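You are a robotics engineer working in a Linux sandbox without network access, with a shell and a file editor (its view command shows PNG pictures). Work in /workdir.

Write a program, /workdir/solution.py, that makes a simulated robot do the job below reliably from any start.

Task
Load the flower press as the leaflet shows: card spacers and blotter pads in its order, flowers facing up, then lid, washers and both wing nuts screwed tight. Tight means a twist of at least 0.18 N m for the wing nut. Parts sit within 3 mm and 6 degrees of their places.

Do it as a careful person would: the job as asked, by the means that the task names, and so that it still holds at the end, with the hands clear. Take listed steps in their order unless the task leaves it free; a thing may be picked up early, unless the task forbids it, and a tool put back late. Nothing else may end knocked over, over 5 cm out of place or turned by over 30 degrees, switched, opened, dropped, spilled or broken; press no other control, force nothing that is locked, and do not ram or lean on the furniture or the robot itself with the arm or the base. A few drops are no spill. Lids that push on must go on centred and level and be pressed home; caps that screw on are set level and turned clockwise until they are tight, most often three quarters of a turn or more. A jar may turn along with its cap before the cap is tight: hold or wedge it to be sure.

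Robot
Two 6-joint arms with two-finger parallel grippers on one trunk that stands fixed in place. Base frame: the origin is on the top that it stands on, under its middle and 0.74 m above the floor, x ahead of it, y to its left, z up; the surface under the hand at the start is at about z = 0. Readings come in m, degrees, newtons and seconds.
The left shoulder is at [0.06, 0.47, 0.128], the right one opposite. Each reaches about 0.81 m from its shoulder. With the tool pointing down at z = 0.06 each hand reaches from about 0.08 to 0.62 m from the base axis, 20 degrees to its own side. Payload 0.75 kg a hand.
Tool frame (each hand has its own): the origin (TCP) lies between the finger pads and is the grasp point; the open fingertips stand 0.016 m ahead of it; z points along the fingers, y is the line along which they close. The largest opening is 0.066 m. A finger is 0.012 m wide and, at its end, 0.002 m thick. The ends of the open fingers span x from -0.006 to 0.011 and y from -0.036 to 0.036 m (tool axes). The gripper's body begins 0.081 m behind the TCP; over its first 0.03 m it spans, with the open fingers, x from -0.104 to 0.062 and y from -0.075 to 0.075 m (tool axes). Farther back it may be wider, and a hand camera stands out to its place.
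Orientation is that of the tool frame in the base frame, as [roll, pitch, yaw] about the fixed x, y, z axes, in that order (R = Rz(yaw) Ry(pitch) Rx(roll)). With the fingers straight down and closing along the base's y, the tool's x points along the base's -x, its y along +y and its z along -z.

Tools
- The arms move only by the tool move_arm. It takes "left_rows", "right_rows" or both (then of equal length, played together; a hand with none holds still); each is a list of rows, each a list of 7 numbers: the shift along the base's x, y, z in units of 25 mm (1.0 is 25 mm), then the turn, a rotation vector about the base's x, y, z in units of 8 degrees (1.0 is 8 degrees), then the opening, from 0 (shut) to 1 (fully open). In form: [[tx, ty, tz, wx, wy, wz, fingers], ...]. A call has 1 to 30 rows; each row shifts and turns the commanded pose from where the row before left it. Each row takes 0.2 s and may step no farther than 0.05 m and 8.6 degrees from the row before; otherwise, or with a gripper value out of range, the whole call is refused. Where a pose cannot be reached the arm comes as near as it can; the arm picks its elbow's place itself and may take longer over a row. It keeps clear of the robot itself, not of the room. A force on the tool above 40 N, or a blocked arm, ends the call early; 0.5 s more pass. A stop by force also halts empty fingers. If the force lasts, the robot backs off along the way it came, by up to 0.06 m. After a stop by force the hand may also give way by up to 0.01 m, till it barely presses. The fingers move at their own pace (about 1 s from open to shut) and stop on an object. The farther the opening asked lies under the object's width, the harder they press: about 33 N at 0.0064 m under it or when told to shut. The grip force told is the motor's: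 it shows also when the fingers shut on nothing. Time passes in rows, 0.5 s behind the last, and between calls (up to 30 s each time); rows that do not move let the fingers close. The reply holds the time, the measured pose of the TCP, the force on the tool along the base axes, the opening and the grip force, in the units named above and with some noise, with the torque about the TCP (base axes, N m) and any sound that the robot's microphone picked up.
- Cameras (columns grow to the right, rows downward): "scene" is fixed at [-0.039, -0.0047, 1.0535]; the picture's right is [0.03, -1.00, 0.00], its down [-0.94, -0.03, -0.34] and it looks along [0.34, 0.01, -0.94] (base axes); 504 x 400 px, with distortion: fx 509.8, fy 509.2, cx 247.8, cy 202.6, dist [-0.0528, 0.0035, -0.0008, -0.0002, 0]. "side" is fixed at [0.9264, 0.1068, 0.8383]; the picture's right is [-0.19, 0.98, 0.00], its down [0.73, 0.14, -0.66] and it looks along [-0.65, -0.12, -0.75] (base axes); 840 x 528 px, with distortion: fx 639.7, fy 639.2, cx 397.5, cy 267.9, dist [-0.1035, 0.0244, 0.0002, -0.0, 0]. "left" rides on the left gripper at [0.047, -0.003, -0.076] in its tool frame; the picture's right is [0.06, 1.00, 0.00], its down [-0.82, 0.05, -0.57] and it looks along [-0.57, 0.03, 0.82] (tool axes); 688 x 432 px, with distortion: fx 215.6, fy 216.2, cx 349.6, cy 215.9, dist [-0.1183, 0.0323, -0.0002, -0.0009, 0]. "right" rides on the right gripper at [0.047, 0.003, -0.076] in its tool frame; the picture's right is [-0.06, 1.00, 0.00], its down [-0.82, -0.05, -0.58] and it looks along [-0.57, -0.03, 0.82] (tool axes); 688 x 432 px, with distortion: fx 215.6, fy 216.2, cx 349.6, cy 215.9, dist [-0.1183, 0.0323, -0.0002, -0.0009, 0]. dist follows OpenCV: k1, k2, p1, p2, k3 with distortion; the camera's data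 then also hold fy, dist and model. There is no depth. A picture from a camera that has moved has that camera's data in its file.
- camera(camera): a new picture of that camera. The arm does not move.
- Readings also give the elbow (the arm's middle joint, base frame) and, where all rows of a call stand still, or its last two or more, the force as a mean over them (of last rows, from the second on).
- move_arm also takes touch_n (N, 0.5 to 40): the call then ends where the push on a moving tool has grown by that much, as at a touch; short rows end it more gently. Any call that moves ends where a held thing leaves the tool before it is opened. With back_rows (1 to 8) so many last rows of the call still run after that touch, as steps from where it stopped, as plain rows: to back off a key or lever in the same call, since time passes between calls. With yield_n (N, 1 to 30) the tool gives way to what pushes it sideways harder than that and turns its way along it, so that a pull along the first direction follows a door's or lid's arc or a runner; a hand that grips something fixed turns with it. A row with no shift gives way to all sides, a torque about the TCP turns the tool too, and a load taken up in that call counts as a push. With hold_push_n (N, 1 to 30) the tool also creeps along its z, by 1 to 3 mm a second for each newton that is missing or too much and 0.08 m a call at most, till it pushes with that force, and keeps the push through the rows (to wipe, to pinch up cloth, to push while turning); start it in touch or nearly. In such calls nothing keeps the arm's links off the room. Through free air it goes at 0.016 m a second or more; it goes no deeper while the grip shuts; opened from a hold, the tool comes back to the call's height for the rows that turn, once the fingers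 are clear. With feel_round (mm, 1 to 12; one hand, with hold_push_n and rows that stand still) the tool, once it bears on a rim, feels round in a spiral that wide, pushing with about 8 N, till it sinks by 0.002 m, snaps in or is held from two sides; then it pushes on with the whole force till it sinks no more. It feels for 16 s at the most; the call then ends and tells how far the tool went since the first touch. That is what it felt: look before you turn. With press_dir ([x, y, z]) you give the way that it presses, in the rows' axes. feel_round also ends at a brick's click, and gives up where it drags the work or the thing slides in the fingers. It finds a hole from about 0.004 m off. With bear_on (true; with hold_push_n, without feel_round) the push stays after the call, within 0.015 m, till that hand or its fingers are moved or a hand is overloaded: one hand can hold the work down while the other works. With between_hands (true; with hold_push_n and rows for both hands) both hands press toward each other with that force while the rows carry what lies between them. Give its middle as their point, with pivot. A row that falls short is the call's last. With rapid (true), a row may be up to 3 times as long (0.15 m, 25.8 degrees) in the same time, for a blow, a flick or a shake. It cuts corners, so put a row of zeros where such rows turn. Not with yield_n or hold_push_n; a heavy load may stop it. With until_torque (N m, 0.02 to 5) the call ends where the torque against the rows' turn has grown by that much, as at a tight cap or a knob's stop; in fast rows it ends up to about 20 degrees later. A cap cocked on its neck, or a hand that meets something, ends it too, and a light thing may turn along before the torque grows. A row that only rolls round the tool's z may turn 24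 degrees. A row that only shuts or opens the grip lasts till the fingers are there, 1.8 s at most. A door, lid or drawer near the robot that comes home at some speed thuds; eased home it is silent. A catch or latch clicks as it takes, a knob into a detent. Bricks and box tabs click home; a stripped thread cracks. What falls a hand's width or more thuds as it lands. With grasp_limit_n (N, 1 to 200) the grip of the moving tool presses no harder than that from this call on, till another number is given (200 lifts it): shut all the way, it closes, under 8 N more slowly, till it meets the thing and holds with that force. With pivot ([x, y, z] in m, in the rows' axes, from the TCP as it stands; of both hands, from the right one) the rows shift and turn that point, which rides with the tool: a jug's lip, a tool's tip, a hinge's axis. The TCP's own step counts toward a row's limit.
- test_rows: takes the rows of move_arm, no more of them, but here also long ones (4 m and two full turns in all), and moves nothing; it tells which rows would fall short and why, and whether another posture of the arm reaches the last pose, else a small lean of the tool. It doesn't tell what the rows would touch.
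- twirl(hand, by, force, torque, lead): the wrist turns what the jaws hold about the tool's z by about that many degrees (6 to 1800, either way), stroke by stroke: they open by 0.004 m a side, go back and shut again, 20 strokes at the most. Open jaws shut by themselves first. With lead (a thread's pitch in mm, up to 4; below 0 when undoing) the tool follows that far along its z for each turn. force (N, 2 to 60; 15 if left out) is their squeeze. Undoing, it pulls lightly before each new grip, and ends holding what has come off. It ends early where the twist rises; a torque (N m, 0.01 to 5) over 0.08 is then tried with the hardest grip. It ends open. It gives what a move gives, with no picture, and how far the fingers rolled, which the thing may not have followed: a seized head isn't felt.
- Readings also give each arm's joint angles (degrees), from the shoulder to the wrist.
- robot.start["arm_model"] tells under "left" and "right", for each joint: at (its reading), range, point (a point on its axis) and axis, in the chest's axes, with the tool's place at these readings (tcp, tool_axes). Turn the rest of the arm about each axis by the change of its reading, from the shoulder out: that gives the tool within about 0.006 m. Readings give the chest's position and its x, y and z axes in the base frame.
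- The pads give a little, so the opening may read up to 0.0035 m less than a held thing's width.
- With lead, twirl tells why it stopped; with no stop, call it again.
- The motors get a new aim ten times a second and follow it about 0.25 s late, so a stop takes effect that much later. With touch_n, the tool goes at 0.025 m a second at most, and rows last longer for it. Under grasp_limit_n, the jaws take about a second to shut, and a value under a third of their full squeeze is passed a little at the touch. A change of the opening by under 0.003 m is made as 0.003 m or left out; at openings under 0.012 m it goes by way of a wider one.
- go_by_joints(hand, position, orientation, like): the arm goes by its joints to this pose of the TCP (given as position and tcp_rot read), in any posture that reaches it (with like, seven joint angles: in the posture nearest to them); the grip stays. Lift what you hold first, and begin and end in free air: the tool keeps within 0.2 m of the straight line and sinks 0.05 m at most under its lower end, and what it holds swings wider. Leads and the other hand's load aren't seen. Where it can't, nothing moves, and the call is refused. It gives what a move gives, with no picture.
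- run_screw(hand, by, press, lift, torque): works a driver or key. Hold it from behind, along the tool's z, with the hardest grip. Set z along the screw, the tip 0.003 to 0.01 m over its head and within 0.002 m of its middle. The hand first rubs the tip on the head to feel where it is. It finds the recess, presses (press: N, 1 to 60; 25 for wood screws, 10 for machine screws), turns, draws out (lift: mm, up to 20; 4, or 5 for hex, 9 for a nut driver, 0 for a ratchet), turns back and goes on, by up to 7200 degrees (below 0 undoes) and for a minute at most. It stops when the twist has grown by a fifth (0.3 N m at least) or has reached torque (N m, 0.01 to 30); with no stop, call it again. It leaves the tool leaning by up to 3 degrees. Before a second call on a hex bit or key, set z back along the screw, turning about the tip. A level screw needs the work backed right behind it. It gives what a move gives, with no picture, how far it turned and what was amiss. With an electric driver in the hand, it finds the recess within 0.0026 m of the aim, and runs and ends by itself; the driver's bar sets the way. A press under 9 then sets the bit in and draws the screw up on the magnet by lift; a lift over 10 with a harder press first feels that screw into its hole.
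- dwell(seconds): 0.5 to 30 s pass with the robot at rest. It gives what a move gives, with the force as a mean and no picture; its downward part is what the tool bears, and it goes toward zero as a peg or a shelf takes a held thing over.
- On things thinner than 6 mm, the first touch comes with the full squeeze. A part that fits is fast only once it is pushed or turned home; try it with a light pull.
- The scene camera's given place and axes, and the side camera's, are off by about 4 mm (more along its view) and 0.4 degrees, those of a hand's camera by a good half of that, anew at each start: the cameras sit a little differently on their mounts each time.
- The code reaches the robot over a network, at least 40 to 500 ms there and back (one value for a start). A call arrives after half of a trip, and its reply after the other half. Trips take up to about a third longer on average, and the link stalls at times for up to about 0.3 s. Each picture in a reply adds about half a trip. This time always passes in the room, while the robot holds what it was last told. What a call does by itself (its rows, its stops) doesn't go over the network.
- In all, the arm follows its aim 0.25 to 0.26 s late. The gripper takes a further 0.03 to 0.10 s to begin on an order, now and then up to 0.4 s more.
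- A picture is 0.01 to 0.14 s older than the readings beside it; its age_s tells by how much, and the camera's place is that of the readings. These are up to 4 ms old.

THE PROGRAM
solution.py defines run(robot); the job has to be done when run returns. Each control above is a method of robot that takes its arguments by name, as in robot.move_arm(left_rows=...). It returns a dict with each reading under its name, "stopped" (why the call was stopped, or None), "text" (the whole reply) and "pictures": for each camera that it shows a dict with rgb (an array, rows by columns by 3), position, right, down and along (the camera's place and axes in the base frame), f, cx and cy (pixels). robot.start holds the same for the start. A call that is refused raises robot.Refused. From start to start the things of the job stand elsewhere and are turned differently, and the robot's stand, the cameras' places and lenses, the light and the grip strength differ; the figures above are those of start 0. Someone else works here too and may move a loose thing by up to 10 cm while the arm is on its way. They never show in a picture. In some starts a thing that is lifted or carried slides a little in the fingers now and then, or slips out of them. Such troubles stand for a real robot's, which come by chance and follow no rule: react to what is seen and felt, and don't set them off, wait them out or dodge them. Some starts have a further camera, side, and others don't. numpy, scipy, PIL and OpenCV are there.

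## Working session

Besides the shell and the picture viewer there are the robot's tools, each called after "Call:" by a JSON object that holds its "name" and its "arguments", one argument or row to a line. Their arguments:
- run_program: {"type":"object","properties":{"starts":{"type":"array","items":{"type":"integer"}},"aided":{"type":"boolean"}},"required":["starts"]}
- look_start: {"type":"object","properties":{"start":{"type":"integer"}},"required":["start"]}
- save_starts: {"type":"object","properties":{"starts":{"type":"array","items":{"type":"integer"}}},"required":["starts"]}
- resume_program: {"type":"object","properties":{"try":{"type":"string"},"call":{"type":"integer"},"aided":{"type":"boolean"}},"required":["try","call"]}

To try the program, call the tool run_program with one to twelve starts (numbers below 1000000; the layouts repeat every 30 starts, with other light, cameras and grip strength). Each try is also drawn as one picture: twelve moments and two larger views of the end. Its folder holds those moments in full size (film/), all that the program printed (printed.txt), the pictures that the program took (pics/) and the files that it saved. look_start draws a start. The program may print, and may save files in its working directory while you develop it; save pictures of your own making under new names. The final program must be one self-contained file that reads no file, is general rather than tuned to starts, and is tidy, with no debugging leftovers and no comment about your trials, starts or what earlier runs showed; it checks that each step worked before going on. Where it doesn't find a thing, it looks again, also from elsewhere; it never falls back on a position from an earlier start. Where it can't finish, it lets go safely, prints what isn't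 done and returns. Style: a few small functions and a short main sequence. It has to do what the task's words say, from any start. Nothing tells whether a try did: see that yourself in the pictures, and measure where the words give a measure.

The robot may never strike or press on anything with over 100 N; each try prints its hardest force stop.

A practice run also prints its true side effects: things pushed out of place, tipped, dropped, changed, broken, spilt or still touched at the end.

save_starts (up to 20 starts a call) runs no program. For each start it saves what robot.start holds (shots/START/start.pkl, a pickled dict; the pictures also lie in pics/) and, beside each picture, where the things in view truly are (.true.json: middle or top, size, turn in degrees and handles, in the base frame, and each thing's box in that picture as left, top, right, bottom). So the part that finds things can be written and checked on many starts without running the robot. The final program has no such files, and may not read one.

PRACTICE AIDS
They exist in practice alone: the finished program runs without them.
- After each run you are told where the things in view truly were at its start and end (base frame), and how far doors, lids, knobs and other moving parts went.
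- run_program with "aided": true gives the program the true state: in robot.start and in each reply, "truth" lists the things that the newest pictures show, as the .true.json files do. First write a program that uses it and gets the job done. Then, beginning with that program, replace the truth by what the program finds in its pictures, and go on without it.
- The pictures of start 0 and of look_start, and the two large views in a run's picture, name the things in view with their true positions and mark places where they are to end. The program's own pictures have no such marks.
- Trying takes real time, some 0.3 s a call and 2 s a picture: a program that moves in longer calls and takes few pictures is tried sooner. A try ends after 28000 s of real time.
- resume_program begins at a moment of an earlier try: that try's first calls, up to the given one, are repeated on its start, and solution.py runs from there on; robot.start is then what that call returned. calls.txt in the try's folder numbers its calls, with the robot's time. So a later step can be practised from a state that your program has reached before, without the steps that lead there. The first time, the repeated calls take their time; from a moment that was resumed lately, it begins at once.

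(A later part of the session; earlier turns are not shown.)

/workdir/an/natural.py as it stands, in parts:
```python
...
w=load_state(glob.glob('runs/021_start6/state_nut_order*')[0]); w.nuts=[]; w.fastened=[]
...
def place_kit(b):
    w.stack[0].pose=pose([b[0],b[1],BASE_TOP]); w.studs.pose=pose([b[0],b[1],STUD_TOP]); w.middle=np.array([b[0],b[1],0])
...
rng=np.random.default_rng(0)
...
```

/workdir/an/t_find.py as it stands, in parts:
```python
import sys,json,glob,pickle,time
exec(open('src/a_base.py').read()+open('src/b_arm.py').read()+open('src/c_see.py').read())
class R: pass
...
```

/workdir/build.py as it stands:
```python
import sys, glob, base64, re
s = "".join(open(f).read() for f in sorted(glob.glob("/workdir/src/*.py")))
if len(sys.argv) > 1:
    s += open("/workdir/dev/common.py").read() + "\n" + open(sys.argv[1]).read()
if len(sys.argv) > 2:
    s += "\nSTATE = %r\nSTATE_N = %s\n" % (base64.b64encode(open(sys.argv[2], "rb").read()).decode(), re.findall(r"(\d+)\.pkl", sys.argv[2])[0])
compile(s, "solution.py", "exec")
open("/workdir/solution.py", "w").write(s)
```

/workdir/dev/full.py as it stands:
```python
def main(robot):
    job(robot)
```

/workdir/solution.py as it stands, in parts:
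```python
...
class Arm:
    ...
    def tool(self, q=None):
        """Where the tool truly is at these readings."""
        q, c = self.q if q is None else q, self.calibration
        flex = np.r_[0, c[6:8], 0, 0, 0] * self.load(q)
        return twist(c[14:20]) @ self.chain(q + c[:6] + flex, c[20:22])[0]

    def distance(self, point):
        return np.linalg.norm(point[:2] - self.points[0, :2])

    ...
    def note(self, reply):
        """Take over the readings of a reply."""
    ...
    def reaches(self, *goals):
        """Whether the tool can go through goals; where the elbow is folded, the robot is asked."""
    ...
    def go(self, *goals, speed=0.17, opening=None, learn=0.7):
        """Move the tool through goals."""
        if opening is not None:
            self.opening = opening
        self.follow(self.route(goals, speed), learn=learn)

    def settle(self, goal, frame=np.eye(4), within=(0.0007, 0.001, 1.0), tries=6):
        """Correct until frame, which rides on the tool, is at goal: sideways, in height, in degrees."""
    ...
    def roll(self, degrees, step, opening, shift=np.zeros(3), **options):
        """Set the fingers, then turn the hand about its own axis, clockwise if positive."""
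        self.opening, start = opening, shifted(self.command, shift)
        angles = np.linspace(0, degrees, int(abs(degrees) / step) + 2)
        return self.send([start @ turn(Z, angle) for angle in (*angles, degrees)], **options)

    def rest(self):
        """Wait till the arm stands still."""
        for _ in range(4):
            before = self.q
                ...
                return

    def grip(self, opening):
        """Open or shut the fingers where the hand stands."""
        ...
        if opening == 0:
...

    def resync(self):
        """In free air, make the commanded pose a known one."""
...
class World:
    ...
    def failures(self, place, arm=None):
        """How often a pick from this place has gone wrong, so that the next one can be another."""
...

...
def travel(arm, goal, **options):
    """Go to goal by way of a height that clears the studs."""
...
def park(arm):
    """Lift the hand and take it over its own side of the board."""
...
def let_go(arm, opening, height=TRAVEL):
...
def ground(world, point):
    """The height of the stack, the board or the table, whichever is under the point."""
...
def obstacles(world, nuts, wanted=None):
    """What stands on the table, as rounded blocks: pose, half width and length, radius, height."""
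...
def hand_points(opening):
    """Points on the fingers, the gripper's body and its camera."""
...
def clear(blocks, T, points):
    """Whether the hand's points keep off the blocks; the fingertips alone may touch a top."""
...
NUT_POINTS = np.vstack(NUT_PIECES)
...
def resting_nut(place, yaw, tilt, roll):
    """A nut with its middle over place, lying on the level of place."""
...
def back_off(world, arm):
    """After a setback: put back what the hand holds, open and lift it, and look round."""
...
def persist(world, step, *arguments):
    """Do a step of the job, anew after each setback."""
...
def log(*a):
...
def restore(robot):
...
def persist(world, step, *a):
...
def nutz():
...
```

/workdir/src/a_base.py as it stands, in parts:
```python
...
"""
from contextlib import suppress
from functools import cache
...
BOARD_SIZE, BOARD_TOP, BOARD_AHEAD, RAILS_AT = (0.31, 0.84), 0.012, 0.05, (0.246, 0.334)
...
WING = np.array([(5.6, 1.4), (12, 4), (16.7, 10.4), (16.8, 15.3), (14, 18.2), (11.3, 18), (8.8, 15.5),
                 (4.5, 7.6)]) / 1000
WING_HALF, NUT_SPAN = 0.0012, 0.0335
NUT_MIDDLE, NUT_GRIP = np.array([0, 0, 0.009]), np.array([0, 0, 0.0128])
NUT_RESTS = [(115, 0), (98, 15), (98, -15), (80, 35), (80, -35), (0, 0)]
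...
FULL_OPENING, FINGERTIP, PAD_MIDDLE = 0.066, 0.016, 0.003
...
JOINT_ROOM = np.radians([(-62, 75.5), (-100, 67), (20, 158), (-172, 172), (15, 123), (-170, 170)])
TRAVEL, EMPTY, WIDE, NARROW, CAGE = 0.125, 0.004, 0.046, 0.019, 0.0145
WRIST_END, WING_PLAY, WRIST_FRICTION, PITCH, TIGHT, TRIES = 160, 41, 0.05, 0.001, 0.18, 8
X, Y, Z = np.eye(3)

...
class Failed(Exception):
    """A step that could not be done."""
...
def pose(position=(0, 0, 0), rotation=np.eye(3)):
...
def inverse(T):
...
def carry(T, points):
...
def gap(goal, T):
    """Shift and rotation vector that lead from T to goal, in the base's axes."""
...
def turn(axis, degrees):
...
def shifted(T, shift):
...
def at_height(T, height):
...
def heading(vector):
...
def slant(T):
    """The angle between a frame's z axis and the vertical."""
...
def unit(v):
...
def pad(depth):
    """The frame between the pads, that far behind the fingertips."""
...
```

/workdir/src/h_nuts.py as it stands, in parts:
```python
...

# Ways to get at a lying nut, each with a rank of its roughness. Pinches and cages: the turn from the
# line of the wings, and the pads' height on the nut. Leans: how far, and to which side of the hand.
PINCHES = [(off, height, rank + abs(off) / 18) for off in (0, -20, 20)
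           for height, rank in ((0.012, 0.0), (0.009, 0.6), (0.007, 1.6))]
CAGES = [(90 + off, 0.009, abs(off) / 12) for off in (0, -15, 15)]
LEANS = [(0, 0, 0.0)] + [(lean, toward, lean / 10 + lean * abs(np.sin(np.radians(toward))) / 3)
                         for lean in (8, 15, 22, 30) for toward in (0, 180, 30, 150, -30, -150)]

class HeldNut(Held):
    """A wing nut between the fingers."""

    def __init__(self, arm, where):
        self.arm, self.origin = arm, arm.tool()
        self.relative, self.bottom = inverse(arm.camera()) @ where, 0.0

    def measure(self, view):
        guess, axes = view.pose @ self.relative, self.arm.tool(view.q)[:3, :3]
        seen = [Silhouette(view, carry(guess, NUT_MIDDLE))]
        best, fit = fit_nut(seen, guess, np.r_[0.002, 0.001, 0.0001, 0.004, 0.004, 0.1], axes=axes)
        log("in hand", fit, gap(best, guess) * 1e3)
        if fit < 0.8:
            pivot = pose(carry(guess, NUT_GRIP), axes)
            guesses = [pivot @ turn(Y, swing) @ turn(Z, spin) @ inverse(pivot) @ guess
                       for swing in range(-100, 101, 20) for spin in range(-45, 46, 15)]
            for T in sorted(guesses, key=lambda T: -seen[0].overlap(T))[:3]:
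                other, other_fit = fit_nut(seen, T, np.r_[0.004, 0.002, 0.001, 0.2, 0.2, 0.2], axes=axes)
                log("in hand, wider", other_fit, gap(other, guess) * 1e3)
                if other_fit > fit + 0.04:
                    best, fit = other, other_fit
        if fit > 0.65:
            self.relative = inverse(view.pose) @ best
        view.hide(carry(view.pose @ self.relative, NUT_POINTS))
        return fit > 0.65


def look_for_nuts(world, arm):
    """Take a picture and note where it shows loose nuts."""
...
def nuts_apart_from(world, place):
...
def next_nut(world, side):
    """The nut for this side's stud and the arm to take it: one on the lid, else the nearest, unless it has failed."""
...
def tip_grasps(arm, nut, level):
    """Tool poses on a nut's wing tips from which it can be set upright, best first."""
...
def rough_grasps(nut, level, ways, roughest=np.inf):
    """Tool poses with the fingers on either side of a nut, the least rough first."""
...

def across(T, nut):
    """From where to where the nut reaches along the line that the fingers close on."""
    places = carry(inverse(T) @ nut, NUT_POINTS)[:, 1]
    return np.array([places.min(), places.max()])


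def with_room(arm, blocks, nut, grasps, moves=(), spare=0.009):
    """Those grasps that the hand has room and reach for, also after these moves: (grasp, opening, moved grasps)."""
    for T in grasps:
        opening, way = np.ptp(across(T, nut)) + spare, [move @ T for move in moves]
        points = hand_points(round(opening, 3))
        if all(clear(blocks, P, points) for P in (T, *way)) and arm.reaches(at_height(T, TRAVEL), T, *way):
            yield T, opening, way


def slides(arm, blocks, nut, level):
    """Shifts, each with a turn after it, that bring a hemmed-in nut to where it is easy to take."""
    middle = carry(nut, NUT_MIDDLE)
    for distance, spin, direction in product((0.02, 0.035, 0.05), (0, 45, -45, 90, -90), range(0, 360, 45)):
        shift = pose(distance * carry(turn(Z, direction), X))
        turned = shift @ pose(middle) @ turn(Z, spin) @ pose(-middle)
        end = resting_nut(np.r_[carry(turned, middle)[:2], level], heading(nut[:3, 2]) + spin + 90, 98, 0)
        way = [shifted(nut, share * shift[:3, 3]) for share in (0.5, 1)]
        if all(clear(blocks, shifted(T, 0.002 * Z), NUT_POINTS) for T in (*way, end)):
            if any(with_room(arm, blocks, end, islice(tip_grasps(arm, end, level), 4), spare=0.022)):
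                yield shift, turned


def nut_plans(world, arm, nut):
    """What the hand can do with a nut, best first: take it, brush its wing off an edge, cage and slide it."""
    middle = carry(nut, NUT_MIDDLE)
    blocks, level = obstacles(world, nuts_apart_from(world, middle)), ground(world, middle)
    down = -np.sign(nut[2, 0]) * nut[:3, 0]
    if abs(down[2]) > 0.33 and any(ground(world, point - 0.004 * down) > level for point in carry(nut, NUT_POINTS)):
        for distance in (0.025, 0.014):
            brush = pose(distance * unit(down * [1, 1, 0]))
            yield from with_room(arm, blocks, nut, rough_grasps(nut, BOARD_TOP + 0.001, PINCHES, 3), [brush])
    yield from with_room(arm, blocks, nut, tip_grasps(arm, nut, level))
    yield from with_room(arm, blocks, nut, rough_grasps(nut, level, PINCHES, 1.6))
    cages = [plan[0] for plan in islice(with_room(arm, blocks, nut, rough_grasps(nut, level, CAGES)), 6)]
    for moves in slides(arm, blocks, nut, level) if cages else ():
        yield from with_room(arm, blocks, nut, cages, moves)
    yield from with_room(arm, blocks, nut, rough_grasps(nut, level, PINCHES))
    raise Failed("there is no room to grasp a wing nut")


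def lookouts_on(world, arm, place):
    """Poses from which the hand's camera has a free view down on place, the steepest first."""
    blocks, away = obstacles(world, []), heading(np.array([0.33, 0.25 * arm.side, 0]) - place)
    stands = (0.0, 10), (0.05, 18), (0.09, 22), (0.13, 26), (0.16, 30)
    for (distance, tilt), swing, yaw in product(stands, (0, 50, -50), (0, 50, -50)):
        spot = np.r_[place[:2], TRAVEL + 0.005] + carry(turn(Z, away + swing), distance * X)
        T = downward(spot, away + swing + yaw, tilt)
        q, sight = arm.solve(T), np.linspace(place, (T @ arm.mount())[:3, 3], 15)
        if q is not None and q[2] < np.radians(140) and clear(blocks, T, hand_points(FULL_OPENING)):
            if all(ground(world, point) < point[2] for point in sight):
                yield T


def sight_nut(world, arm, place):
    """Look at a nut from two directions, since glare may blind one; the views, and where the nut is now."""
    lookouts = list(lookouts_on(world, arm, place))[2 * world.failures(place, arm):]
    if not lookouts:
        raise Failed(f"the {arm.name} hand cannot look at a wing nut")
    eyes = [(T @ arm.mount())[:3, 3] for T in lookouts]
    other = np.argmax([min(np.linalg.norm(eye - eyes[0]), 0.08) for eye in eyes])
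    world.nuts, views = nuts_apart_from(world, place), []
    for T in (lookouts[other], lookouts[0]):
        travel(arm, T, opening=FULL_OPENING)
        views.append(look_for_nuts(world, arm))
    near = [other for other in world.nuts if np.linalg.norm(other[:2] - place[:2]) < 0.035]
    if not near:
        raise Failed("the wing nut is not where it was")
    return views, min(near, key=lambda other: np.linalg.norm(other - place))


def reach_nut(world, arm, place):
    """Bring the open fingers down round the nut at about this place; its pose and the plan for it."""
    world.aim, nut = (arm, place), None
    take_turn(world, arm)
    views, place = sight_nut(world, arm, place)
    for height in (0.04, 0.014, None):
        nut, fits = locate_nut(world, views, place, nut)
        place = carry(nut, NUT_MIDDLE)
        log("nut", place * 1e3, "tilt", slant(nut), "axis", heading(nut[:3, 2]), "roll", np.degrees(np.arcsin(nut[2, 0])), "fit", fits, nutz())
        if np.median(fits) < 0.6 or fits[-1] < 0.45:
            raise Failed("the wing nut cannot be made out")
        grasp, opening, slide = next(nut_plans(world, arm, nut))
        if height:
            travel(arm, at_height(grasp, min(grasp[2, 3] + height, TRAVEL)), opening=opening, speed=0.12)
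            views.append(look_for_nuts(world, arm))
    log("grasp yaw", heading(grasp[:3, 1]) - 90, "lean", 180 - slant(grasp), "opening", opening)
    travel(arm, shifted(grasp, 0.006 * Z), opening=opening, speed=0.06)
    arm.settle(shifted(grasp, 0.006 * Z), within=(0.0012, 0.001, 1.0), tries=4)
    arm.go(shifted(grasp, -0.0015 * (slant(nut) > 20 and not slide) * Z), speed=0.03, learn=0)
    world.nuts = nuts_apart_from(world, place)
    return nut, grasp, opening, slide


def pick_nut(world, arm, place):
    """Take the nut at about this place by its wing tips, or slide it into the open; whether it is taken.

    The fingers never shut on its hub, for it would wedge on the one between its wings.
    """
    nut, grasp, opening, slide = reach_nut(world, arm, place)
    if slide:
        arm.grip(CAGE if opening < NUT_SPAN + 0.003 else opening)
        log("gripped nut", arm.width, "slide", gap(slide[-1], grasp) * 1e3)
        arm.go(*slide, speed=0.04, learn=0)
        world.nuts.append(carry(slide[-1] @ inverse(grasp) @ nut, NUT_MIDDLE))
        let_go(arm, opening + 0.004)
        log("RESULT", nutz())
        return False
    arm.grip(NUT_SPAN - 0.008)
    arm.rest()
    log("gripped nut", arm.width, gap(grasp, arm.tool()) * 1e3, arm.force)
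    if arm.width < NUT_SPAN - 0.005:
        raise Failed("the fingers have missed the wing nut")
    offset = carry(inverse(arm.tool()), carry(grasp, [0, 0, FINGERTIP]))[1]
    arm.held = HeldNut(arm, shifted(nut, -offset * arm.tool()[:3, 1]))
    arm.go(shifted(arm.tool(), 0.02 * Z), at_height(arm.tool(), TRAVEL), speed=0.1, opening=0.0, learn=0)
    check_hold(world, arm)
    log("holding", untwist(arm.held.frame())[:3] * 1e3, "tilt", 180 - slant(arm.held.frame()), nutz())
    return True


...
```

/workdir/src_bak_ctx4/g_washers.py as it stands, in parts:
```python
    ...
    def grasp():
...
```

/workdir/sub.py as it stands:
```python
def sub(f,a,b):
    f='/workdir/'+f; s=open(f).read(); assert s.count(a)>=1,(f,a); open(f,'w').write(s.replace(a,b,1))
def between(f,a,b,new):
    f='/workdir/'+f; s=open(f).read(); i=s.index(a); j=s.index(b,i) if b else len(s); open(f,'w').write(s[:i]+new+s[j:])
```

```bash
cd /workdir && cp -r src src_bak_ctx8 && python3 - <<'E'
from sub import *
f="src/h_nuts.py"
sub(f, "for height, rank in ((0.012, 0.0), (0.009, 0.6), (0.007, 1.6))]", "for height, rank in ((0.012, 0.0), (0.009, 0.6), (0.007, 1.6), (0.006, 2.0))]")
sub(f, '''def across(T, nut):''', '''def pinches(nut, level, roughest=np.inf):
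    """Those rough grasps in which the pads close on both wing tips, and pass over neither."""
    tips = [[[side * NUT_SPAN / 2, y, z] for y in (-WING_HALF, WING_HALF) for z in np.linspace(*WING[2:4, 1], 4)]
            for side in (-1, 1)]
    for T in rough_grasps(nut, level, PINCHES, roughest):
        x, _, z = np.moveaxis(carry(inverse(T @ pad(0)) @ nut, tips), -1, 0)
        if ((z < -0.0013) & (np.abs(x) < 0.005 - 0.3 * z)).any(1).all():
            yield T


def across(T, nut):''')
sub(f, '''        end = resting_nut(np.r_[carry(turned, middle)[:2], level], heading(nut[:3, 2]) + spin + 90, 98, 0)
''', '''        lying = resting_nut(np.r_[carry(turned, middle)[:2], level], heading(nut[:3, 2]) + spin + 90, 98, 0)
        end = lying if slant(nut) > 20 else turned @ nut
''')
sub(f, '''def nut_plans(world, arm, nut):
    """What the hand can do with a nut, best first: take it, brush its wing off an edge, cage and slide it."""
''', '''def sweeps(arm, blocks, nut, level):
    """Plans in which one finger pushes the nut's foot aside, which turns its wings away from a wall."""
    core = NUT_MIDDLE + 0.6 * (NUT_POINTS - NUT_MIDDLE)
    for off in (0, 30, -30, 60, -60, 90):
        line = carry(turn(Z, heading(nut[:3, 0]) + off), 0.035 * X)
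        for shift in sorted((line, -line), key=lambda shift: -shift @ [1, 0.5 * arm.side, 0]):
            if all(clear(blocks, shifted(nut, share * shift), core) for share in (0.5, 1)):
                yield from with_room(arm, blocks, nut, rough_grasps(nut, level, [(off, -0.003, 0)]), [pose(shift)])


def nut_plans(world, arm, nut):
    """What the hand can do with a nut, best first: brush its wing off an edge, take it, slide it, sweep it."""
''')
sub(f, '''    down = -np.sign(nut[2, 0]) * nut[:3, 0]
''', '''    down = -np.sign(nut[2, 0]) * nut[:3, 0]
    if world.failures(middle) % 4 == 3:
        yield from sweeps(arm, blocks, nut, level)
''')
sub(f, "    yield from with_room(arm, blocks, nut, rough_grasps(nut, level, PINCHES, 1.6))\n", "    yield from with_room(arm, blocks, nut, pinches(nut, level, 1.6))\n")
sub(f, "    yield from with_room(arm, blocks, nut, rough_grasps(nut, level, PINCHES))\n", "    yield from with_room(arm, blocks, nut, pinches(nut, level))\n    yield from sweeps(arm, blocks, nut, level)\n")
sub(f, '''    lookouts = list(lookouts_on(world, arm, place))[2 * world.failures(place, arm):]
    if not lookouts:
        raise Failed(f"the {arm.name} hand cannot look at a wing nut")
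''', '''    lookouts = list(lookouts_on(world, arm, place))
    if not lookouts:
        raise Failed(f"the {arm.name} hand cannot look at a wing nut")
    lookouts = np.roll(lookouts, -2 * world.failures(place, arm), 0)
''')
sub(f, "        arm.grip(CAGE if opening < NUT_SPAN + 0.003 else opening)\n", "        arm.grip(CAGE - 0.003 * (slant(nut) < 20) if opening < NUT_SPAN + 0.003 else opening)\n")
sub(f, "        if all(clear(blocks, P, points) for P in (T, *way)) and arm.reaches(at_height(T, TRAVEL), T, *way):\n            yield T, opening, way\n",
 "        if all(clear(blocks, P, points) for P in (T, *way)):\n            if arm.reaches(at_height(T, TRAVEL), T, *way, *[at_height(P, TRAVEL) for P in way[-1:]]):\n                yield T, opening, way\n")
sub("src/a_base.py", "0.001, 0.18, 8\n", "0.001, 0.18, 12\n")
E
cat > dev/tre.py <<'E'
def main(robot):
    world = restore(robot)
    for arm in world.arms:
        arm.note(robot.start); arm.held = None; arm.opening = FULL_OPENING; arm.resync()
    world.nuts = []; world.busy = world.arm(BUSY)
    for side in (-1, 1):
        if side not in world.tightened: persist(world, fasten_nut, side)
    for arm in world.arms: park(arm)
BUSY = -1
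E
python3 build.py dev/tre.py runs/030_start225/state_fasten_nut-1_529.pkl && sed -i 's/^STATE_N = .*/STATE_N = 619/' solution.py; sed -n 612,622p runs/030_start225/calls.txt | cut -c1-120
cat > an/fallen.py <<'E'
import sys; seed,count=map(int,sys.argv[1:3]); sys.argv=sys.argv[:1]
exec(open('/workdir/an/natural.py').read())
w.mishaps=[]; rng=np.random.default_rng(seed)
import collections; tally=collections.Counter()
for k in range(count):
    b=[rng.choice([.28,.33]),rng.choice([-.055,-.005,.045])]; place_kit(b); w.fastened=[[],[1],[-1]][rng.integers(3)]
    blocks=obstacles(w,[])
    while True:
        p=np.array([b[0]+rng.normal(0,.05)-.02,b[1]+rng.uniform(-.17,.17),0]); p[2]=ground(w,p)
        if p[2]>.02 or p[0]<.13: continue
        N=resting_nut(p,rng.uniform(0,360),*NUT_RESTS[rng.choice([0,1,2,1,2,5])])
        P=carry(N,NUT_POINTS)
        ok=all(not np.any((np.linalg.norm(np.maximum(np.abs(carry(inverse(where),P)[:,:2])-half,0),axis=1)<=radius)&(P[:,2]<top-.001)) for where,half,radius,top in blocks)
        if ok: break
    p=carry(N,NUT_MIDDLE); res=[]; t0=time.time()
    for arm in sorted(w.arms,key=lambda a:a.distance(p)):
        if arm.distance(p)>.6: continue
        if not list(lookouts_on(w,arm,p)): res.append('NOLOOK'); continue
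        try: T,o,sl=next(nut_plans(w,arm,N)); res.append('take' if not sl else 'cage' if len(sl)==2 else 'sweep'); break
        except Failed: res.append('X')
    tally[','.join(res)]+=1
    if res[-1] not in('take','cage','sweep') or time.time()-t0>25: print(np.round((p-[*b,0])*1e3),b,w.fastened,'axis',round(heading(N[:3,2])),'wings',round(heading(N[:3,0])),'slant',round(slant(N)),res,'%.0fs'%(time.time()-t0),flush=True)
print(tally)
E
(timeout 560 python3 an/fallen.py 1 100 > /tmp/f1.txt 2>&1 &) ; timeout 560 python3 an/fallen.py 2 100; sleep 5; cat /tmp/f1.txt
```

```text
612 1172.8 s move_arm
613 1174.1 s dwell
614 1175.3 s move_arm
615 1176.5 s move_arm
616 1177.5 s go_by_joints
617 1179.5 s move_arm
618 1180.8 s dwell
619 1181.1 s camera
620 1188.5 s move_arm
621 1191.3 s move_arm
622 1192.6 s dwell
[-44.  43.  18.] [np.float64(0.28), np.float64(0.045)] [1] axis 159 wings -113 slant 98 ['X', 'X'] 3s
[ 38. -41.  18.] [np.float64(0.28), np.float64(-0.005)] [-1] axis 51 wings 143 slant 98 ['X', 'X'] 2s
[ 38. -63.  21.] [np.float64(0.33), np.float64(0.045)] [] axis 0 wings 80 slant 0 ['X', 'X'] 6s
Counter({'take': 74, 'cage': 23, 'X,X': 3})
Counter({'take': 75, 'cage': 22, 'sweep': 3})
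```

Call:
{"name": "resume_program", "arguments": {
  "try": "030_start225",
  "call": 619,
  "aided": true
}}

```text
start 225: the program ran to its end; ended at 1789 s after 274 calls; force stops 0; side effects: none; picture: runs/031_start225/film.png
truly, at the start (base frame, m): card spacer middle [0.342, 0.235, 0.022], turned -90.0 degrees; blotter pad middle [0.419, -0.345, 0.022], turned -90.0 degrees; card spacer middle [0.265, -0.345, 0.022], turned -90.0 degrees; blotter pad middle [0.265, 0.235, 0.022], turned -90.0 degrees; card spacer middle [0.496, 0.235, 0.022], turned -90.0 degrees; blotter pad middle [0.42, -0.055, 0.022], turned -90.0 degrees; card spacer middle [0.342, -0.345, 0.022], turned -90.0 degrees; blotter pad middle [0.419, 0.235, 0.022], turned -90.0 degrees; card spacer middle [0.496, -0.345, 0.022], turned -90.0 degrees; press lid middle [0.498, -0.055, 0.025], turned -90.0 degrees; nylon washer middle [0.41, 0.092, 0.022], turned -90.0 degrees; nylon washer middle [0.41, -0.202, 0.022], turned -90.0 degrees; wing nut middle [0.219, -0.136, 0.01], turned 33.0 degrees; wing nut middle [0.172, 0.105, 0.006], turned 138.0 degrees; press base middle [0.33, -0.055, 0.049], turned -90.0 degrees; flower press board middle [0.38, -0.055, 0.01], turned -90.0 degrees
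truly, at the end (base frame, m): card spacer middle [0.33, -0.055, 0.06], turned -90.0 degrees; blotter pad middle [0.332, -0.053, 0.032], turned -90.0 degrees; card spacer middle [0.331, -0.053, 0.028], turned -90.0 degrees; blotter pad middle [0.331, -0.054, 0.04], turned -90.0 degrees; card spacer middle [0.331, -0.054, 0.044], turned -90.0 degrees; blotter pad middle [0.332, -0.054, 0.048], turned -90.0 degrees; card spacer middle [0.33, -0.053, 0.036], turned -90.0 degrees; blotter pad middle [0.33, -0.055, 0.056], turned -90.0 degrees; card spacer middle [0.33, -0.054, 0.052], turned -90.0 degrees; press lid middle [0.331, -0.054, 0.067], turned -90.0 degrees; nylon washer middle [0.33, 0.016, 0.074], turned -87.0 degrees; nylon washer middle [0.33, -0.124, 0.074], turned -68.0 degrees; wing nut middle [0.297, -0.063, 0.018], turned -90.0 degrees; wing nut middle [0.331, 0.016, 0.085], turned 129.0 degrees; press base middle [0.331, -0.054, 0.049], turned -90.0 degrees; flower press board middle [0.38, -0.055, 0.01], turned -90.0 degrees
<run_path>.Failed: there is no room to grasp a wing nut
```

```bash
cd /workdir; cat $(ls -d runs/*_start225 | tail -1)/log.txt | sed -e "s/\[(\[/(/; s/np.float64//g" | grep -v "nuts \[\|stroke" | cut -c1-150 | head -48
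```

```text
[621 1184] STEP fasten_nut (-1,)
[621 1184] studs-base [-1.16  1.29] 4 cal 2.297
[631 1205] nut [ 294.55 -106.     18.18] tilt 98.26 axis 4.385 roll 14.23 fit [0.93 0.91] (0.295, -0.107, 0.018], -89.0, 98), ([0.331, 0.016, 0.085], 
[635 1218] nut [ 294.58 -105.61   18.82] tilt 93.84 axis 0.2984 roll 14.03 fit [0.92 0.91 0.87] (0.295, -0.107, 0.018], -89.0, 98), ([0.331, 0.016, 0.
[638 1223] nut [ 294.54 -105.83   19.1 ] tilt 92.07 axis 1.201 roll 12.81 fit [0.91 0.91 0.9  0.89] (0.295, -0.107, 0.018], -89.0, 98), ([0.331, 0.016
[638 1223] grasp yaw -179.3 lean 8 opening 0.0423
[641 1230] gripped nut 0.0423 slide [-0.45 35.    0.    0.    0.    0.  ]
[644 1236] RESULT (0.297, -0.082, 0.018], -90.0, 98), ([0.331, 0.016, 0.085], 129.0, 0)]
[651 1255] nut [295.85 -80.69  18.23] tilt 98.83 axis 4.171 roll 14.08 fit [0.94 0.9 ] (0.297, -0.082, 0.018], -90.0, 98), ([0.331, 0.016, 0.085], 129
[655 1268] nut [295.78 -80.43  18.23] tilt 100.1 axis 2.185 roll 13.54 fit [0.94 0.91 0.91] (0.297, -0.082, 0.018], -90.0, 98), ([0.331, 0.016, 0.085]
[658 1272] nut [295.6  -80.45  18.21] tilt 100.2 axis 1.562 roll 13.39 fit [0.93 0.91 0.93 0.91] (0.297, -0.082, 0.018], -90.0, 98), ([0.331, 0.016, 0
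[658 1272] SETBACK fasten_nut (-1,) there is no room to grasp a wing nut
[673 1306] nut [295.98 -80.67  18.29] tilt 96.7 axis 3.851 roll 15.28 fit [0.93 0.9 ] (0.297, -0.082, 0.018], -90.0, 98), ([0.331, 0.016, 0.085], 129.
[677 1316] nut [295.85 -80.75  18.65] tilt 94.58 axis 2.705 roll 15.76 fit [0.93 0.9  0.91] (0.297, -0.082, 0.018], -90.0, 98), ([0.331, 0.016, 0.085]
[680 1320] nut [295.83 -80.72  19.  ] tilt 92.61 axis 1.459 roll 14.93 fit [0.92 0.89 0.92 0.91] (0.297, -0.082, 0.018], -90.0, 98), ([0.331, 0.016, 0
[680 1320] grasp yaw -179.2 lean 15 opening 0.04208
[686 1329] gripped nut 0.042 slide [-0.47 35.    0.    0.    0.    0.  ]
[689 1335] RESULT (0.297, -0.065, 0.021], -91.0, 80), ([0.331, 0.016, 0.085], 129.0, 0)]
[696 1354] nut [295.86 -63.41  20.9 ] tilt 78.8 axis -6.751 roll 28.83 fit [0.94 0.89] (0.297, -0.065, 0.021], -91.0, 80), ([0.331, 0.016, 0.085], 129
[700 1366] nut [295.77 -63.43  20.98] tilt 77.92 axis -5.611 roll 25.62 fit [0.94 0.91 0.94] (0.297, -0.065, 0.021], -91.0, 80), ([0.331, 0.016, 0.085
[703 1370] nut [295.74 -63.38  21.07] tilt 77.26 axis -5.961 roll 24.3 fit [0.94 0.92 0.95 0.95] (0.297, -0.065, 0.021], -91.0, 80), ([0.331, 0.016, 0
[703 1370] grasp yaw -180.1 lean 15 opening 0.04098
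[706 1376] gripped nut 0.0399 slide [ -0.06 -35.     0.     0.     0.     0.  ]
[709 1382] RESULT (0.296, -0.087, 0.018], -87.0, 98), ([0.331, 0.016, 0.085], 129.0, 0)]
[716 1400] nut [296.   -86.06  18.34] tilt 98.8 axis 7.334 roll 14.57 fit [0.94 0.92] (0.296, -0.087, 0.018], -87.0, 98), ([0.331, 0.016, 0.085], 129.
[720 1412] nut [295.84 -85.9   18.46] tilt 99.32 axis 5.874 roll 14.74 fit [0.93 0.93 0.92] (0.296, -0.087, 0.018], -87.0, 98), ([0.331, 0.016, 0.085]
[723 1417] nut [295.64 -85.96  18.66] tilt 99.74 axis 5.758 roll 15.13 fit [0.92 0.91 0.94 0.87] (0.296, -0.087, 0.018], -87.0, 98), ([0.331, 0.016, 0
[723 1417] grasp yaw -176.9 lean 15 opening 0.04218
[726 1423] gripped nut 0.0418 slide [-1.89 34.95  0.    0.    0.    0.  ]
[729 1429] RESULT (0.297, -0.063, 0.018], -90.0, 98), ([0.331, 0.016, 0.085], 129.0, 0)]
[736 1449] nut [296.29 -61.33  18.02] tilt 98.2 axis 2.567 roll 13.32 fit [0.93 0.92] (0.297, -0.063, 0.018], -90.0, 98), ([0.331, 0.016, 0.085], 129.
[736 1449] SETBACK fasten_nut (-1,) there is no room to grasp a wing nut
[750 1469] nut [296.52 -61.52  18.26] tilt 98.95 axis 3.789 roll 14.22 fit [0.93 0.91] (0.297, -0.063, 0.018], -90.0, 98), ([0.331, 0.016, 0.085], 129
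[750 1469] SETBACK fasten_nut (-1,) there is no room to grasp a wing nut
[766 1502] nut [297.58 -62.15  21.69] tilt 81.66 axis -7.846 roll 32.52 fit [0.92 0.44] (0.297, -0.063, 0.018], -90.0, 98), ([0.331, 0.016, 0.085], 12
[766 1502] SETBACK fasten_nut (-1,) the wing nut cannot be made out
[782 1538] nut [296.59 -61.65  17.97] tilt 97.93 axis 3.631 roll 13.71 fit [0.93 0.9 ] (0.297, -0.063, 0.018], -90.0, 98), ([0.331, 0.016, 0.085], 129
[782 1538] SETBACK fasten_nut (-1,) there is no room to grasp a wing nut
[798 1576] nut [296.11 -61.35  18.1 ] tilt 97.71 axis 0.9696 roll 14.2 fit [0.93 0.91] (0.297, -0.063, 0.018], -90.0, 98), ([0.331, 0.016, 0.085], 129
[798 1576] SETBACK fasten_nut (-1,) there is no room to grasp a wing nut
[814 1614] nut [296.6  -61.38  18.4 ] tilt 97.31 axis -0.5398 roll 15.35 fit [0.87 0.91] (0.297, -0.063, 0.018], -90.0, 98), ([0.331, 0.016, 0.085], 1
[814 1614] SETBACK fasten_nut (-1,) there is no room to grasp a wing nut
[828 1638] nut [296.84 -61.48  19.1 ] tilt 101 axis 3.775 roll 16.31 fit [0.91 0.92] (0.297, -0.063, 0.018], -90.0, 98), ([0.331, 0.016, 0.085], 129.0
[828 1638] SETBACK fasten_nut (-1,) there is no room to grasp a wing nut
[843 1668] nut [296.33 -61.18  18.07] tilt 97.71 axis 0.1823 roll 13.2 fit [0.92 0.89] (0.297, -0.063, 0.018], -90.0, 98), ([0.331, 0.016, 0.085], 129
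[843 1668] SETBACK fasten_nut (-1,) there is no room to grasp a wing nut
[859 1703] nut [296.58 -60.97  18.32] tilt 98.61 axis 0.5454 roll 14.41 fit [0.91 0.93] (0.297, -0.063, 0.018], -90.0, 98), ([0.331, 0.016, 0.085], 12
[859 1703] SETBACK fasten_nut (-1,) there is no room to grasp a wing nut
```

```bash
cd /workdir && python3 - <<'E'
from sub import *
f="src/h_nuts.py"
s=open(f).read()
a=s.index("def with_room("); b=s.index("def lookouts_on(")
s=s[:a]+'''def with_room(arm, blocks, nut, grasps, moves=(), shut=None, spare=0.009):
    """Plans for those grasps that the hand has room and reach for, also after these moves."""
    for T in grasps:
        opening, way = np.ptp(across(T, nut)) + spare, [move @ T for move in moves]
        points = hand_points(round(opening, 3))
        if all(clear(blocks, P, points) for P in (T, *way)):
            if arm.reaches(at_height(T, TRAVEL), T, *way, *[at_height(P, TRAVEL) for P in way[-1:]]):
                yield Plan(T, opening, opening if shut is None else shut, way)


def brushes(world, arm, blocks, nut, level):
    """Plans that push a nut off the edge on which one of its wings rests."""
    down = -np.sign(nut[2, 0]) * nut[:3, 0]
    if abs(down[2]) > 0.33 and any(ground(world, point - 0.004 * down) > level for point in carry(nut, NUT_POINTS)):
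        for distance in (0.025, 0.014):
            brush = pose(distance * unit(down * [1, 1, 0]))
            yield from with_room(arm, blocks, nut, rough_grasps(nut, BOARD_TOP + 0.001, PINCHES, 3), [brush])


def slides(arm, blocks, nut, level):
    """Plans that cage a nut's hub, and shift and turn it to where it is easy to take.

    The fingers do not shut on a lying nut's hub, for it would wedge on the one between its wings.
    """
    middle, lies = carry(nut, NUT_MIDDLE), slant(nut) > 20
    cages = [plan.grasp for plan in islice(with_room(arm, blocks, nut, rough_grasps(nut, level, CAGES)), 6)]
    for distance, spin, direction in product((0.02, 0.035, 0.05), (0, 45, -45, 90, -90), range(0, 360, 45)):
        shift = pose(distance * carry(turn(Z, direction), X))
        turned = shift @ pose(middle) @ turn(Z, spin) @ pose(-middle)
        end = turned @ nut
        if lies:
            end = resting_nut(np.r_[carry(turned, middle)[:2], level], heading(end[:3, 2]) + 90, 98, 0)
        way = [shifted(nut, share * shift[:3, 3]) for share in (0.5, 1)]
        if cages and all(clear(blocks, shifted(T, 0.002 * Z), NUT_POINTS) for T in (*way, end)):
            if any(with_room(arm, blocks, end, islice(tip_grasps(arm, end, level), 4), spare=0.022)):
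                yield from with_room(arm, blocks, nut, cages, (shift, turned), CAGE if lies else 0.011)


def drags(arm, blocks, nut, level):
    """Plans that shut the fingers on as much of a nut as they get at, and pull it off a wall."""
    for distance, direction in product((0.025, 0.012), (180, 135, -135, 90, -90, 45, -45, 0)):
        shift = pose(distance * carry(turn(Z, heading(nut[:3, 2]) + direction), X))
        if clear(blocks, shifted(shift @ nut, 0.002 * Z), NUT_POINTS):
            yield from with_room(arm, blocks, nut, rough_grasps(nut, level, DRAGS), [shift], 0.008)


def nut_plans(world, arm, nut):
    """What the hand can do with a nut, best first: take it if it can, else shift it."""
    middle = carry(nut, NUT_MIDDLE)
    blocks, level = obstacles(world, nuts_apart_from(world, middle)), ground(world, middle)
    if world.failures(middle) % 4 == 3:
        yield from drags(arm, blocks, nut, level)
    yield from brushes(world, arm, blocks, nut, level)
    yield from with_room(arm, blocks, nut, tip_grasps(arm, nut, level), shut=PINCH)
    yield from with_room(arm, blocks, nut, pinches(nut, level, 1.6), shut=PINCH)
    yield from slides(arm, blocks, nut, level)
    yield from with_room(arm, blocks, nut, pinches(nut, level), shut=PINCH)
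    yield from drags(arm, blocks, nut, level)
    raise Failed("there is no room to grasp a wing nut")


'''+s[b:]
a=s.index("        grasp, opening, slide = next("); b=s.index("    offset = carry(inverse(arm.tool())")
s=s[:a]+'''        grasp, opening, _, way = plan = next(nut_plans(world, arm, nut))
        if height:
            travel(arm, at_height(grasp, min(grasp[2, 3] + height, TRAVEL)), opening=opening, speed=0.12)
            views.append(look_for_nuts(world, arm))
    log("grasp yaw", heading(grasp[:3, 1]) - 90, "lean", 180 - slant(grasp), "opening", opening, "shut", plan.shut, "pad", carry(inverse(nut) @ grasp @ pad(0.002), [0, 0, 0]) * 1e3)
    travel(arm, shifted(grasp, 0.006 * Z), opening=opening, speed=0.06)
    arm.settle(shifted(grasp, 0.006 * Z), within=(0.0012, 0.001, 1.0), tries=4)
    arm.go(shifted(grasp, -0.0015 * (slant(nut) > 20 and not way) * Z), speed=0.03, learn=0)
    world.nuts = nuts_apart_from(world, place)
    return nut, plan


def pick_nut(world, arm, place):
    """Take the nut at about this place by its wing tips, or shift it into the open; whether it is taken."""
    nut, (grasp, opening, shut, way) = reach_nut(world, arm, place)
    arm.grip(shut)
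    arm.rest()
    log("gripped nut", arm.width, gap(grasp, arm.tool()) * 1e3, arm.force)
    if way:
        log("slide", gap(way[-1], grasp) * 1e3)
        arm.go(*way, speed=0.04, learn=0)
        log("slid", arm.width, arm.force)
        world.nuts.append(carry(way[-1] @ inverse(grasp) @ nut, NUT_MIDDLE))
        let_go(arm, opening + 0.004)
        log("RESULT", nutz())
        return False
    if arm.width < PINCH + 0.003:
        raise Failed("the fingers have missed the wing nut")
'''+s[b:]
s=s.replace('''LEANS = [(0, 0, 0.0)]''','''DRAGS = [(off, height, rank + abs(off) / 18) for off in (0, -20, 20, -45, 45)
         for height, rank in ((0.008, 0.0), (0.005, 2.0), (0.002, 5.0))]
LEANS = [(0, 0, 0.0)]''')
s=s.replace('''

class HeldNut(Held):''','''# Where the fingers come down, their opening before and after they shut, and where they then shift the nut.
Plan = namedtuple("Plan", "grasp opening shut way")


class HeldNut(Held):''')
s=s.replace("Pinches and cages: the turn from the\n# line","Pinches, cages and drags: the turn from the\n# line")
open(f,"w").write(s)
sub("src/a_base.py","from contextlib import suppress","from collections import namedtuple\nfrom contextlib import suppress")
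sub("src/a_base.py","TRAVEL, EMPTY, WIDE, NARROW, CAGE = 0.125, 0.004, 0.046, 0.019, 0.0145","TRAVEL, EMPTY, WIDE, PINCH, NARROW, CAGE = 0.125, 0.004, 0.046, 0.0255, 0.019, 0.0145")
E
sed -i 's/try: T,o,sl=next/try: T,o,sh,sl=next/' an/fallen.py an/complete.py
cat > dev/tre1.py <<'E'
def main(robot):
    world = restore(robot)
    for arm in world.arms:
        arm.note(robot.start); arm.held = None; arm.opening = FULL_OPENING; arm.resync()
    world.nuts = []; world.busy = world.arm(-1)
    for _ in range(5):
        try:
            if pick_nut(world, *next_nut(world, -1)): break
        except Failed as e:
            log("SETBACK", e); world.mishaps += [world.aim]; back_off(world, world.busy)
E
python3 build.py dev/tre1.py runs/030_start225/state_fasten_nut-1_529.pkl && sed -i 's/^STATE_N = .*/STATE_N = 619/' solution.py
```

```text
(no output)
```

Call:
{"name": "resume_program", "arguments": {
  "try": "030_start225",
  "call": 619,
  "aided": true
}}

```text
start 225: the program ran to its end; ended at 1320 s after 67 calls; force stops 0; side effects: fp nut0 is still touched; picture: runs/032_start225/film.png
truly, at the start (base frame, m): card spacer middle [0.342, 0.235, 0.022], turned -90.0 degrees; blotter pad middle [0.419, -0.345, 0.022], turned -90.0 degrees; card spacer middle [0.265, -0.345, 0.022], turned -90.0 degrees; blotter pad middle [0.265, 0.235, 0.022], turned -90.0 degrees; card spacer middle [0.496, 0.235, 0.022], turned -90.0 degrees; blotter pad middle [0.42, -0.055, 0.022], turned -90.0 degrees; card spacer middle [0.342, -0.345, 0.022], turned -90.0 degrees; blotter pad middle [0.419, 0.235, 0.022], turned -90.0 degrees; card spacer middle [0.496, -0.345, 0.022], turned -90.0 degrees; press lid middle [0.498, -0.055, 0.025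], turned -90.0 degrees; nylon washer middle [0.41, 0.092, 0.022], turned -90.0 degrees; nylon washer middle [0.41, -0.202, 0.022], turned -90.0 degrees; wing nut middle [0.219, -0.136, 0.01], turned 33.0 degrees; wing nut middle [0.172, 0.105, 0.006], turned 138.0 degrees; press base middle [0.33, -0.055, 0.049], turned -90.0 degrees; flower press board middle [0.38, -0.055, 0.01], turned -90.0 degrees
truly, at the end (base frame, m): card spacer middle [0.33, -0.055, 0.06], turned -90.0 degrees; blotter pad middle [0.332, -0.054, 0.032], turned -90.0 degrees; card spacer middle [0.331, -0.054, 0.028], turned -90.0 degrees; blotter pad middle [0.331, -0.054, 0.04], turned -90.0 degrees; card spacer middle [0.331, -0.054, 0.044], turned -90.0 degrees; blotter pad middle [0.332, -0.054, 0.048], turned -90.0 degrees; card spacer middle [0.33, -0.054, 0.036], turned -90.0 degrees; blotter pad middle [0.33, -0.055, 0.056], turned -90.0 degrees; card spacer middle [0.33, -0.054, 0.052], turned -90.0 degrees; press lid middle [0.331, -0.055, 0.067], turned -90.0 degrees; nylon washer middle [0.33, 0.015, 0.074], turned -87.0 degrees; nylon washer middle [0.33, -0.125, 0.074], turned -68.0 degrees; wing nut middle [0.24, -0.111, 0.114], turned -24.0 degrees; wing nut middle [0.331, 0.015, 0.085], turned 129.0 degrees; press base middle [0.331, -0.055, 0.049], turned -90.0 degrees; flower press board middle [0.38, -0.055, 0.01], turned -90.0 degrees
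```

```bash
cd /workdir; cat $(ls -d runs/*_start225 | tail -1)/log.txt | sed -e "s/\[(\[/(/; s/np.float64//g" | grep -v "nuts \[\|stroke\|\] nut \[" | cut -c1-130 | head -48
```

```text
[638 1226] grasp yaw -180 lean 22 opening 0.04125 shut 0.008 pad [0.54 0.75 7.93]
[642 1233] gripped nut 0.0155 [-1.04 -0.57 -2.11  1.69  7.13 -1.06] [0.1 0.2 7.6]
[642 1233] slide [-24.97  -1.31   0.     0.     0.     0.  ]
[643 1235] slid 0.0111 [2.  1.6 0.4]
[645 1239] RESULT (0.259, -0.107, 0.022], -24.0, 0), ([0.331, 0.015, 0.085], 129.0, 0)]
[658 1271] grasp yaw -24.31 lean 0 opening 0.02343 shut 0.011 pad [ 0.   -0.    1.83]
[663 1280] gripped nut 0.0139 [ 1.36  0.29 -0.24 -1.87 -4.21 -0.36] [-0.9  0.   6.1]
[663 1280] slide [-20.   0.   0.   0.   0.   0.]
[664 1282] slid 0.0139 [ 0.9  1.7 -1.1]
[666 1286] RESULT (0.24, -0.109, 0.022], -24.0, 0), ([0.331, 0.015, 0.085], 129.0, 0)]
[678 1308] grasp yaw 66.13 lean 0 opening 0.0426 shut 0.0255 pad [0.   2.01 7.8 ]
[683 1316] gripped nut 0.033 [-0.5   1.08 -0.69 -0.36  3.76  2.02] [0.6 0.4 5.2]
[686 1320] in hand 0.8953 [-0.18  0.34 -0.01  0.77 -0.21  2.92]
[686 1320] holding [ 0.    0.32 22.49] tilt 0.175 (0.24, -0.111, 0.114], -24.0, 1), ([0.331, 0.015, 0.085], 129.0, 0)]
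```

```bash
cd /workdir && python3 build.py dev/full.py && (timeout 500 python3 an/fallen.py 2 60 > /tmp/f1.txt 2>&1 &) ; timeout 560 python3 an/complete.py 2 7 15 16 17 25; cat /tmp/f1.txt
```

```text
2 [0.206, -0.405] -121.0 98 r:b>b>rough | r:b>b>b>b>LOOP | r:b>b>b>b>LOOP
7 [0.21, 0.293] -5.0 85 l:c>rough | l:c>rough | l:c>rough
7 [0.205, -0.21] -76.0 98 r:rough | r:rough | r:rough
15 [0.219, -0.136] 33.0 74 r:b>c>rough | r:b>c>rough | r:b>c>rough
15 [0.172, 0.105] 138.0 98 l:rough | l:rough | l:rough
16 [0.152, 0.1] 2.0 98 l:b>c>ok | l:c>rough | l:c>rough
17 [0.147, 0.051] -172.0 98 l:b>b>rough,r:X | l:c>rough,r:b>rough | l:c>ok
17 [0.133, -0.228] -138.0 98 r:rough | r:rough | r:rough
25 [0.219, 0.071] 155.0 115 l:b>c>rough,r:X | l:c>rough,r:b>c>ok | l:c>rough,r:c>ok
25 [0.161, -0.059] 140.0 84 r:b>c>ok | r:b>c>rough,l:b>b>rough | r:b>ok
Counter({'take': 44, 'cage': 14, 'sweep': 2})
```

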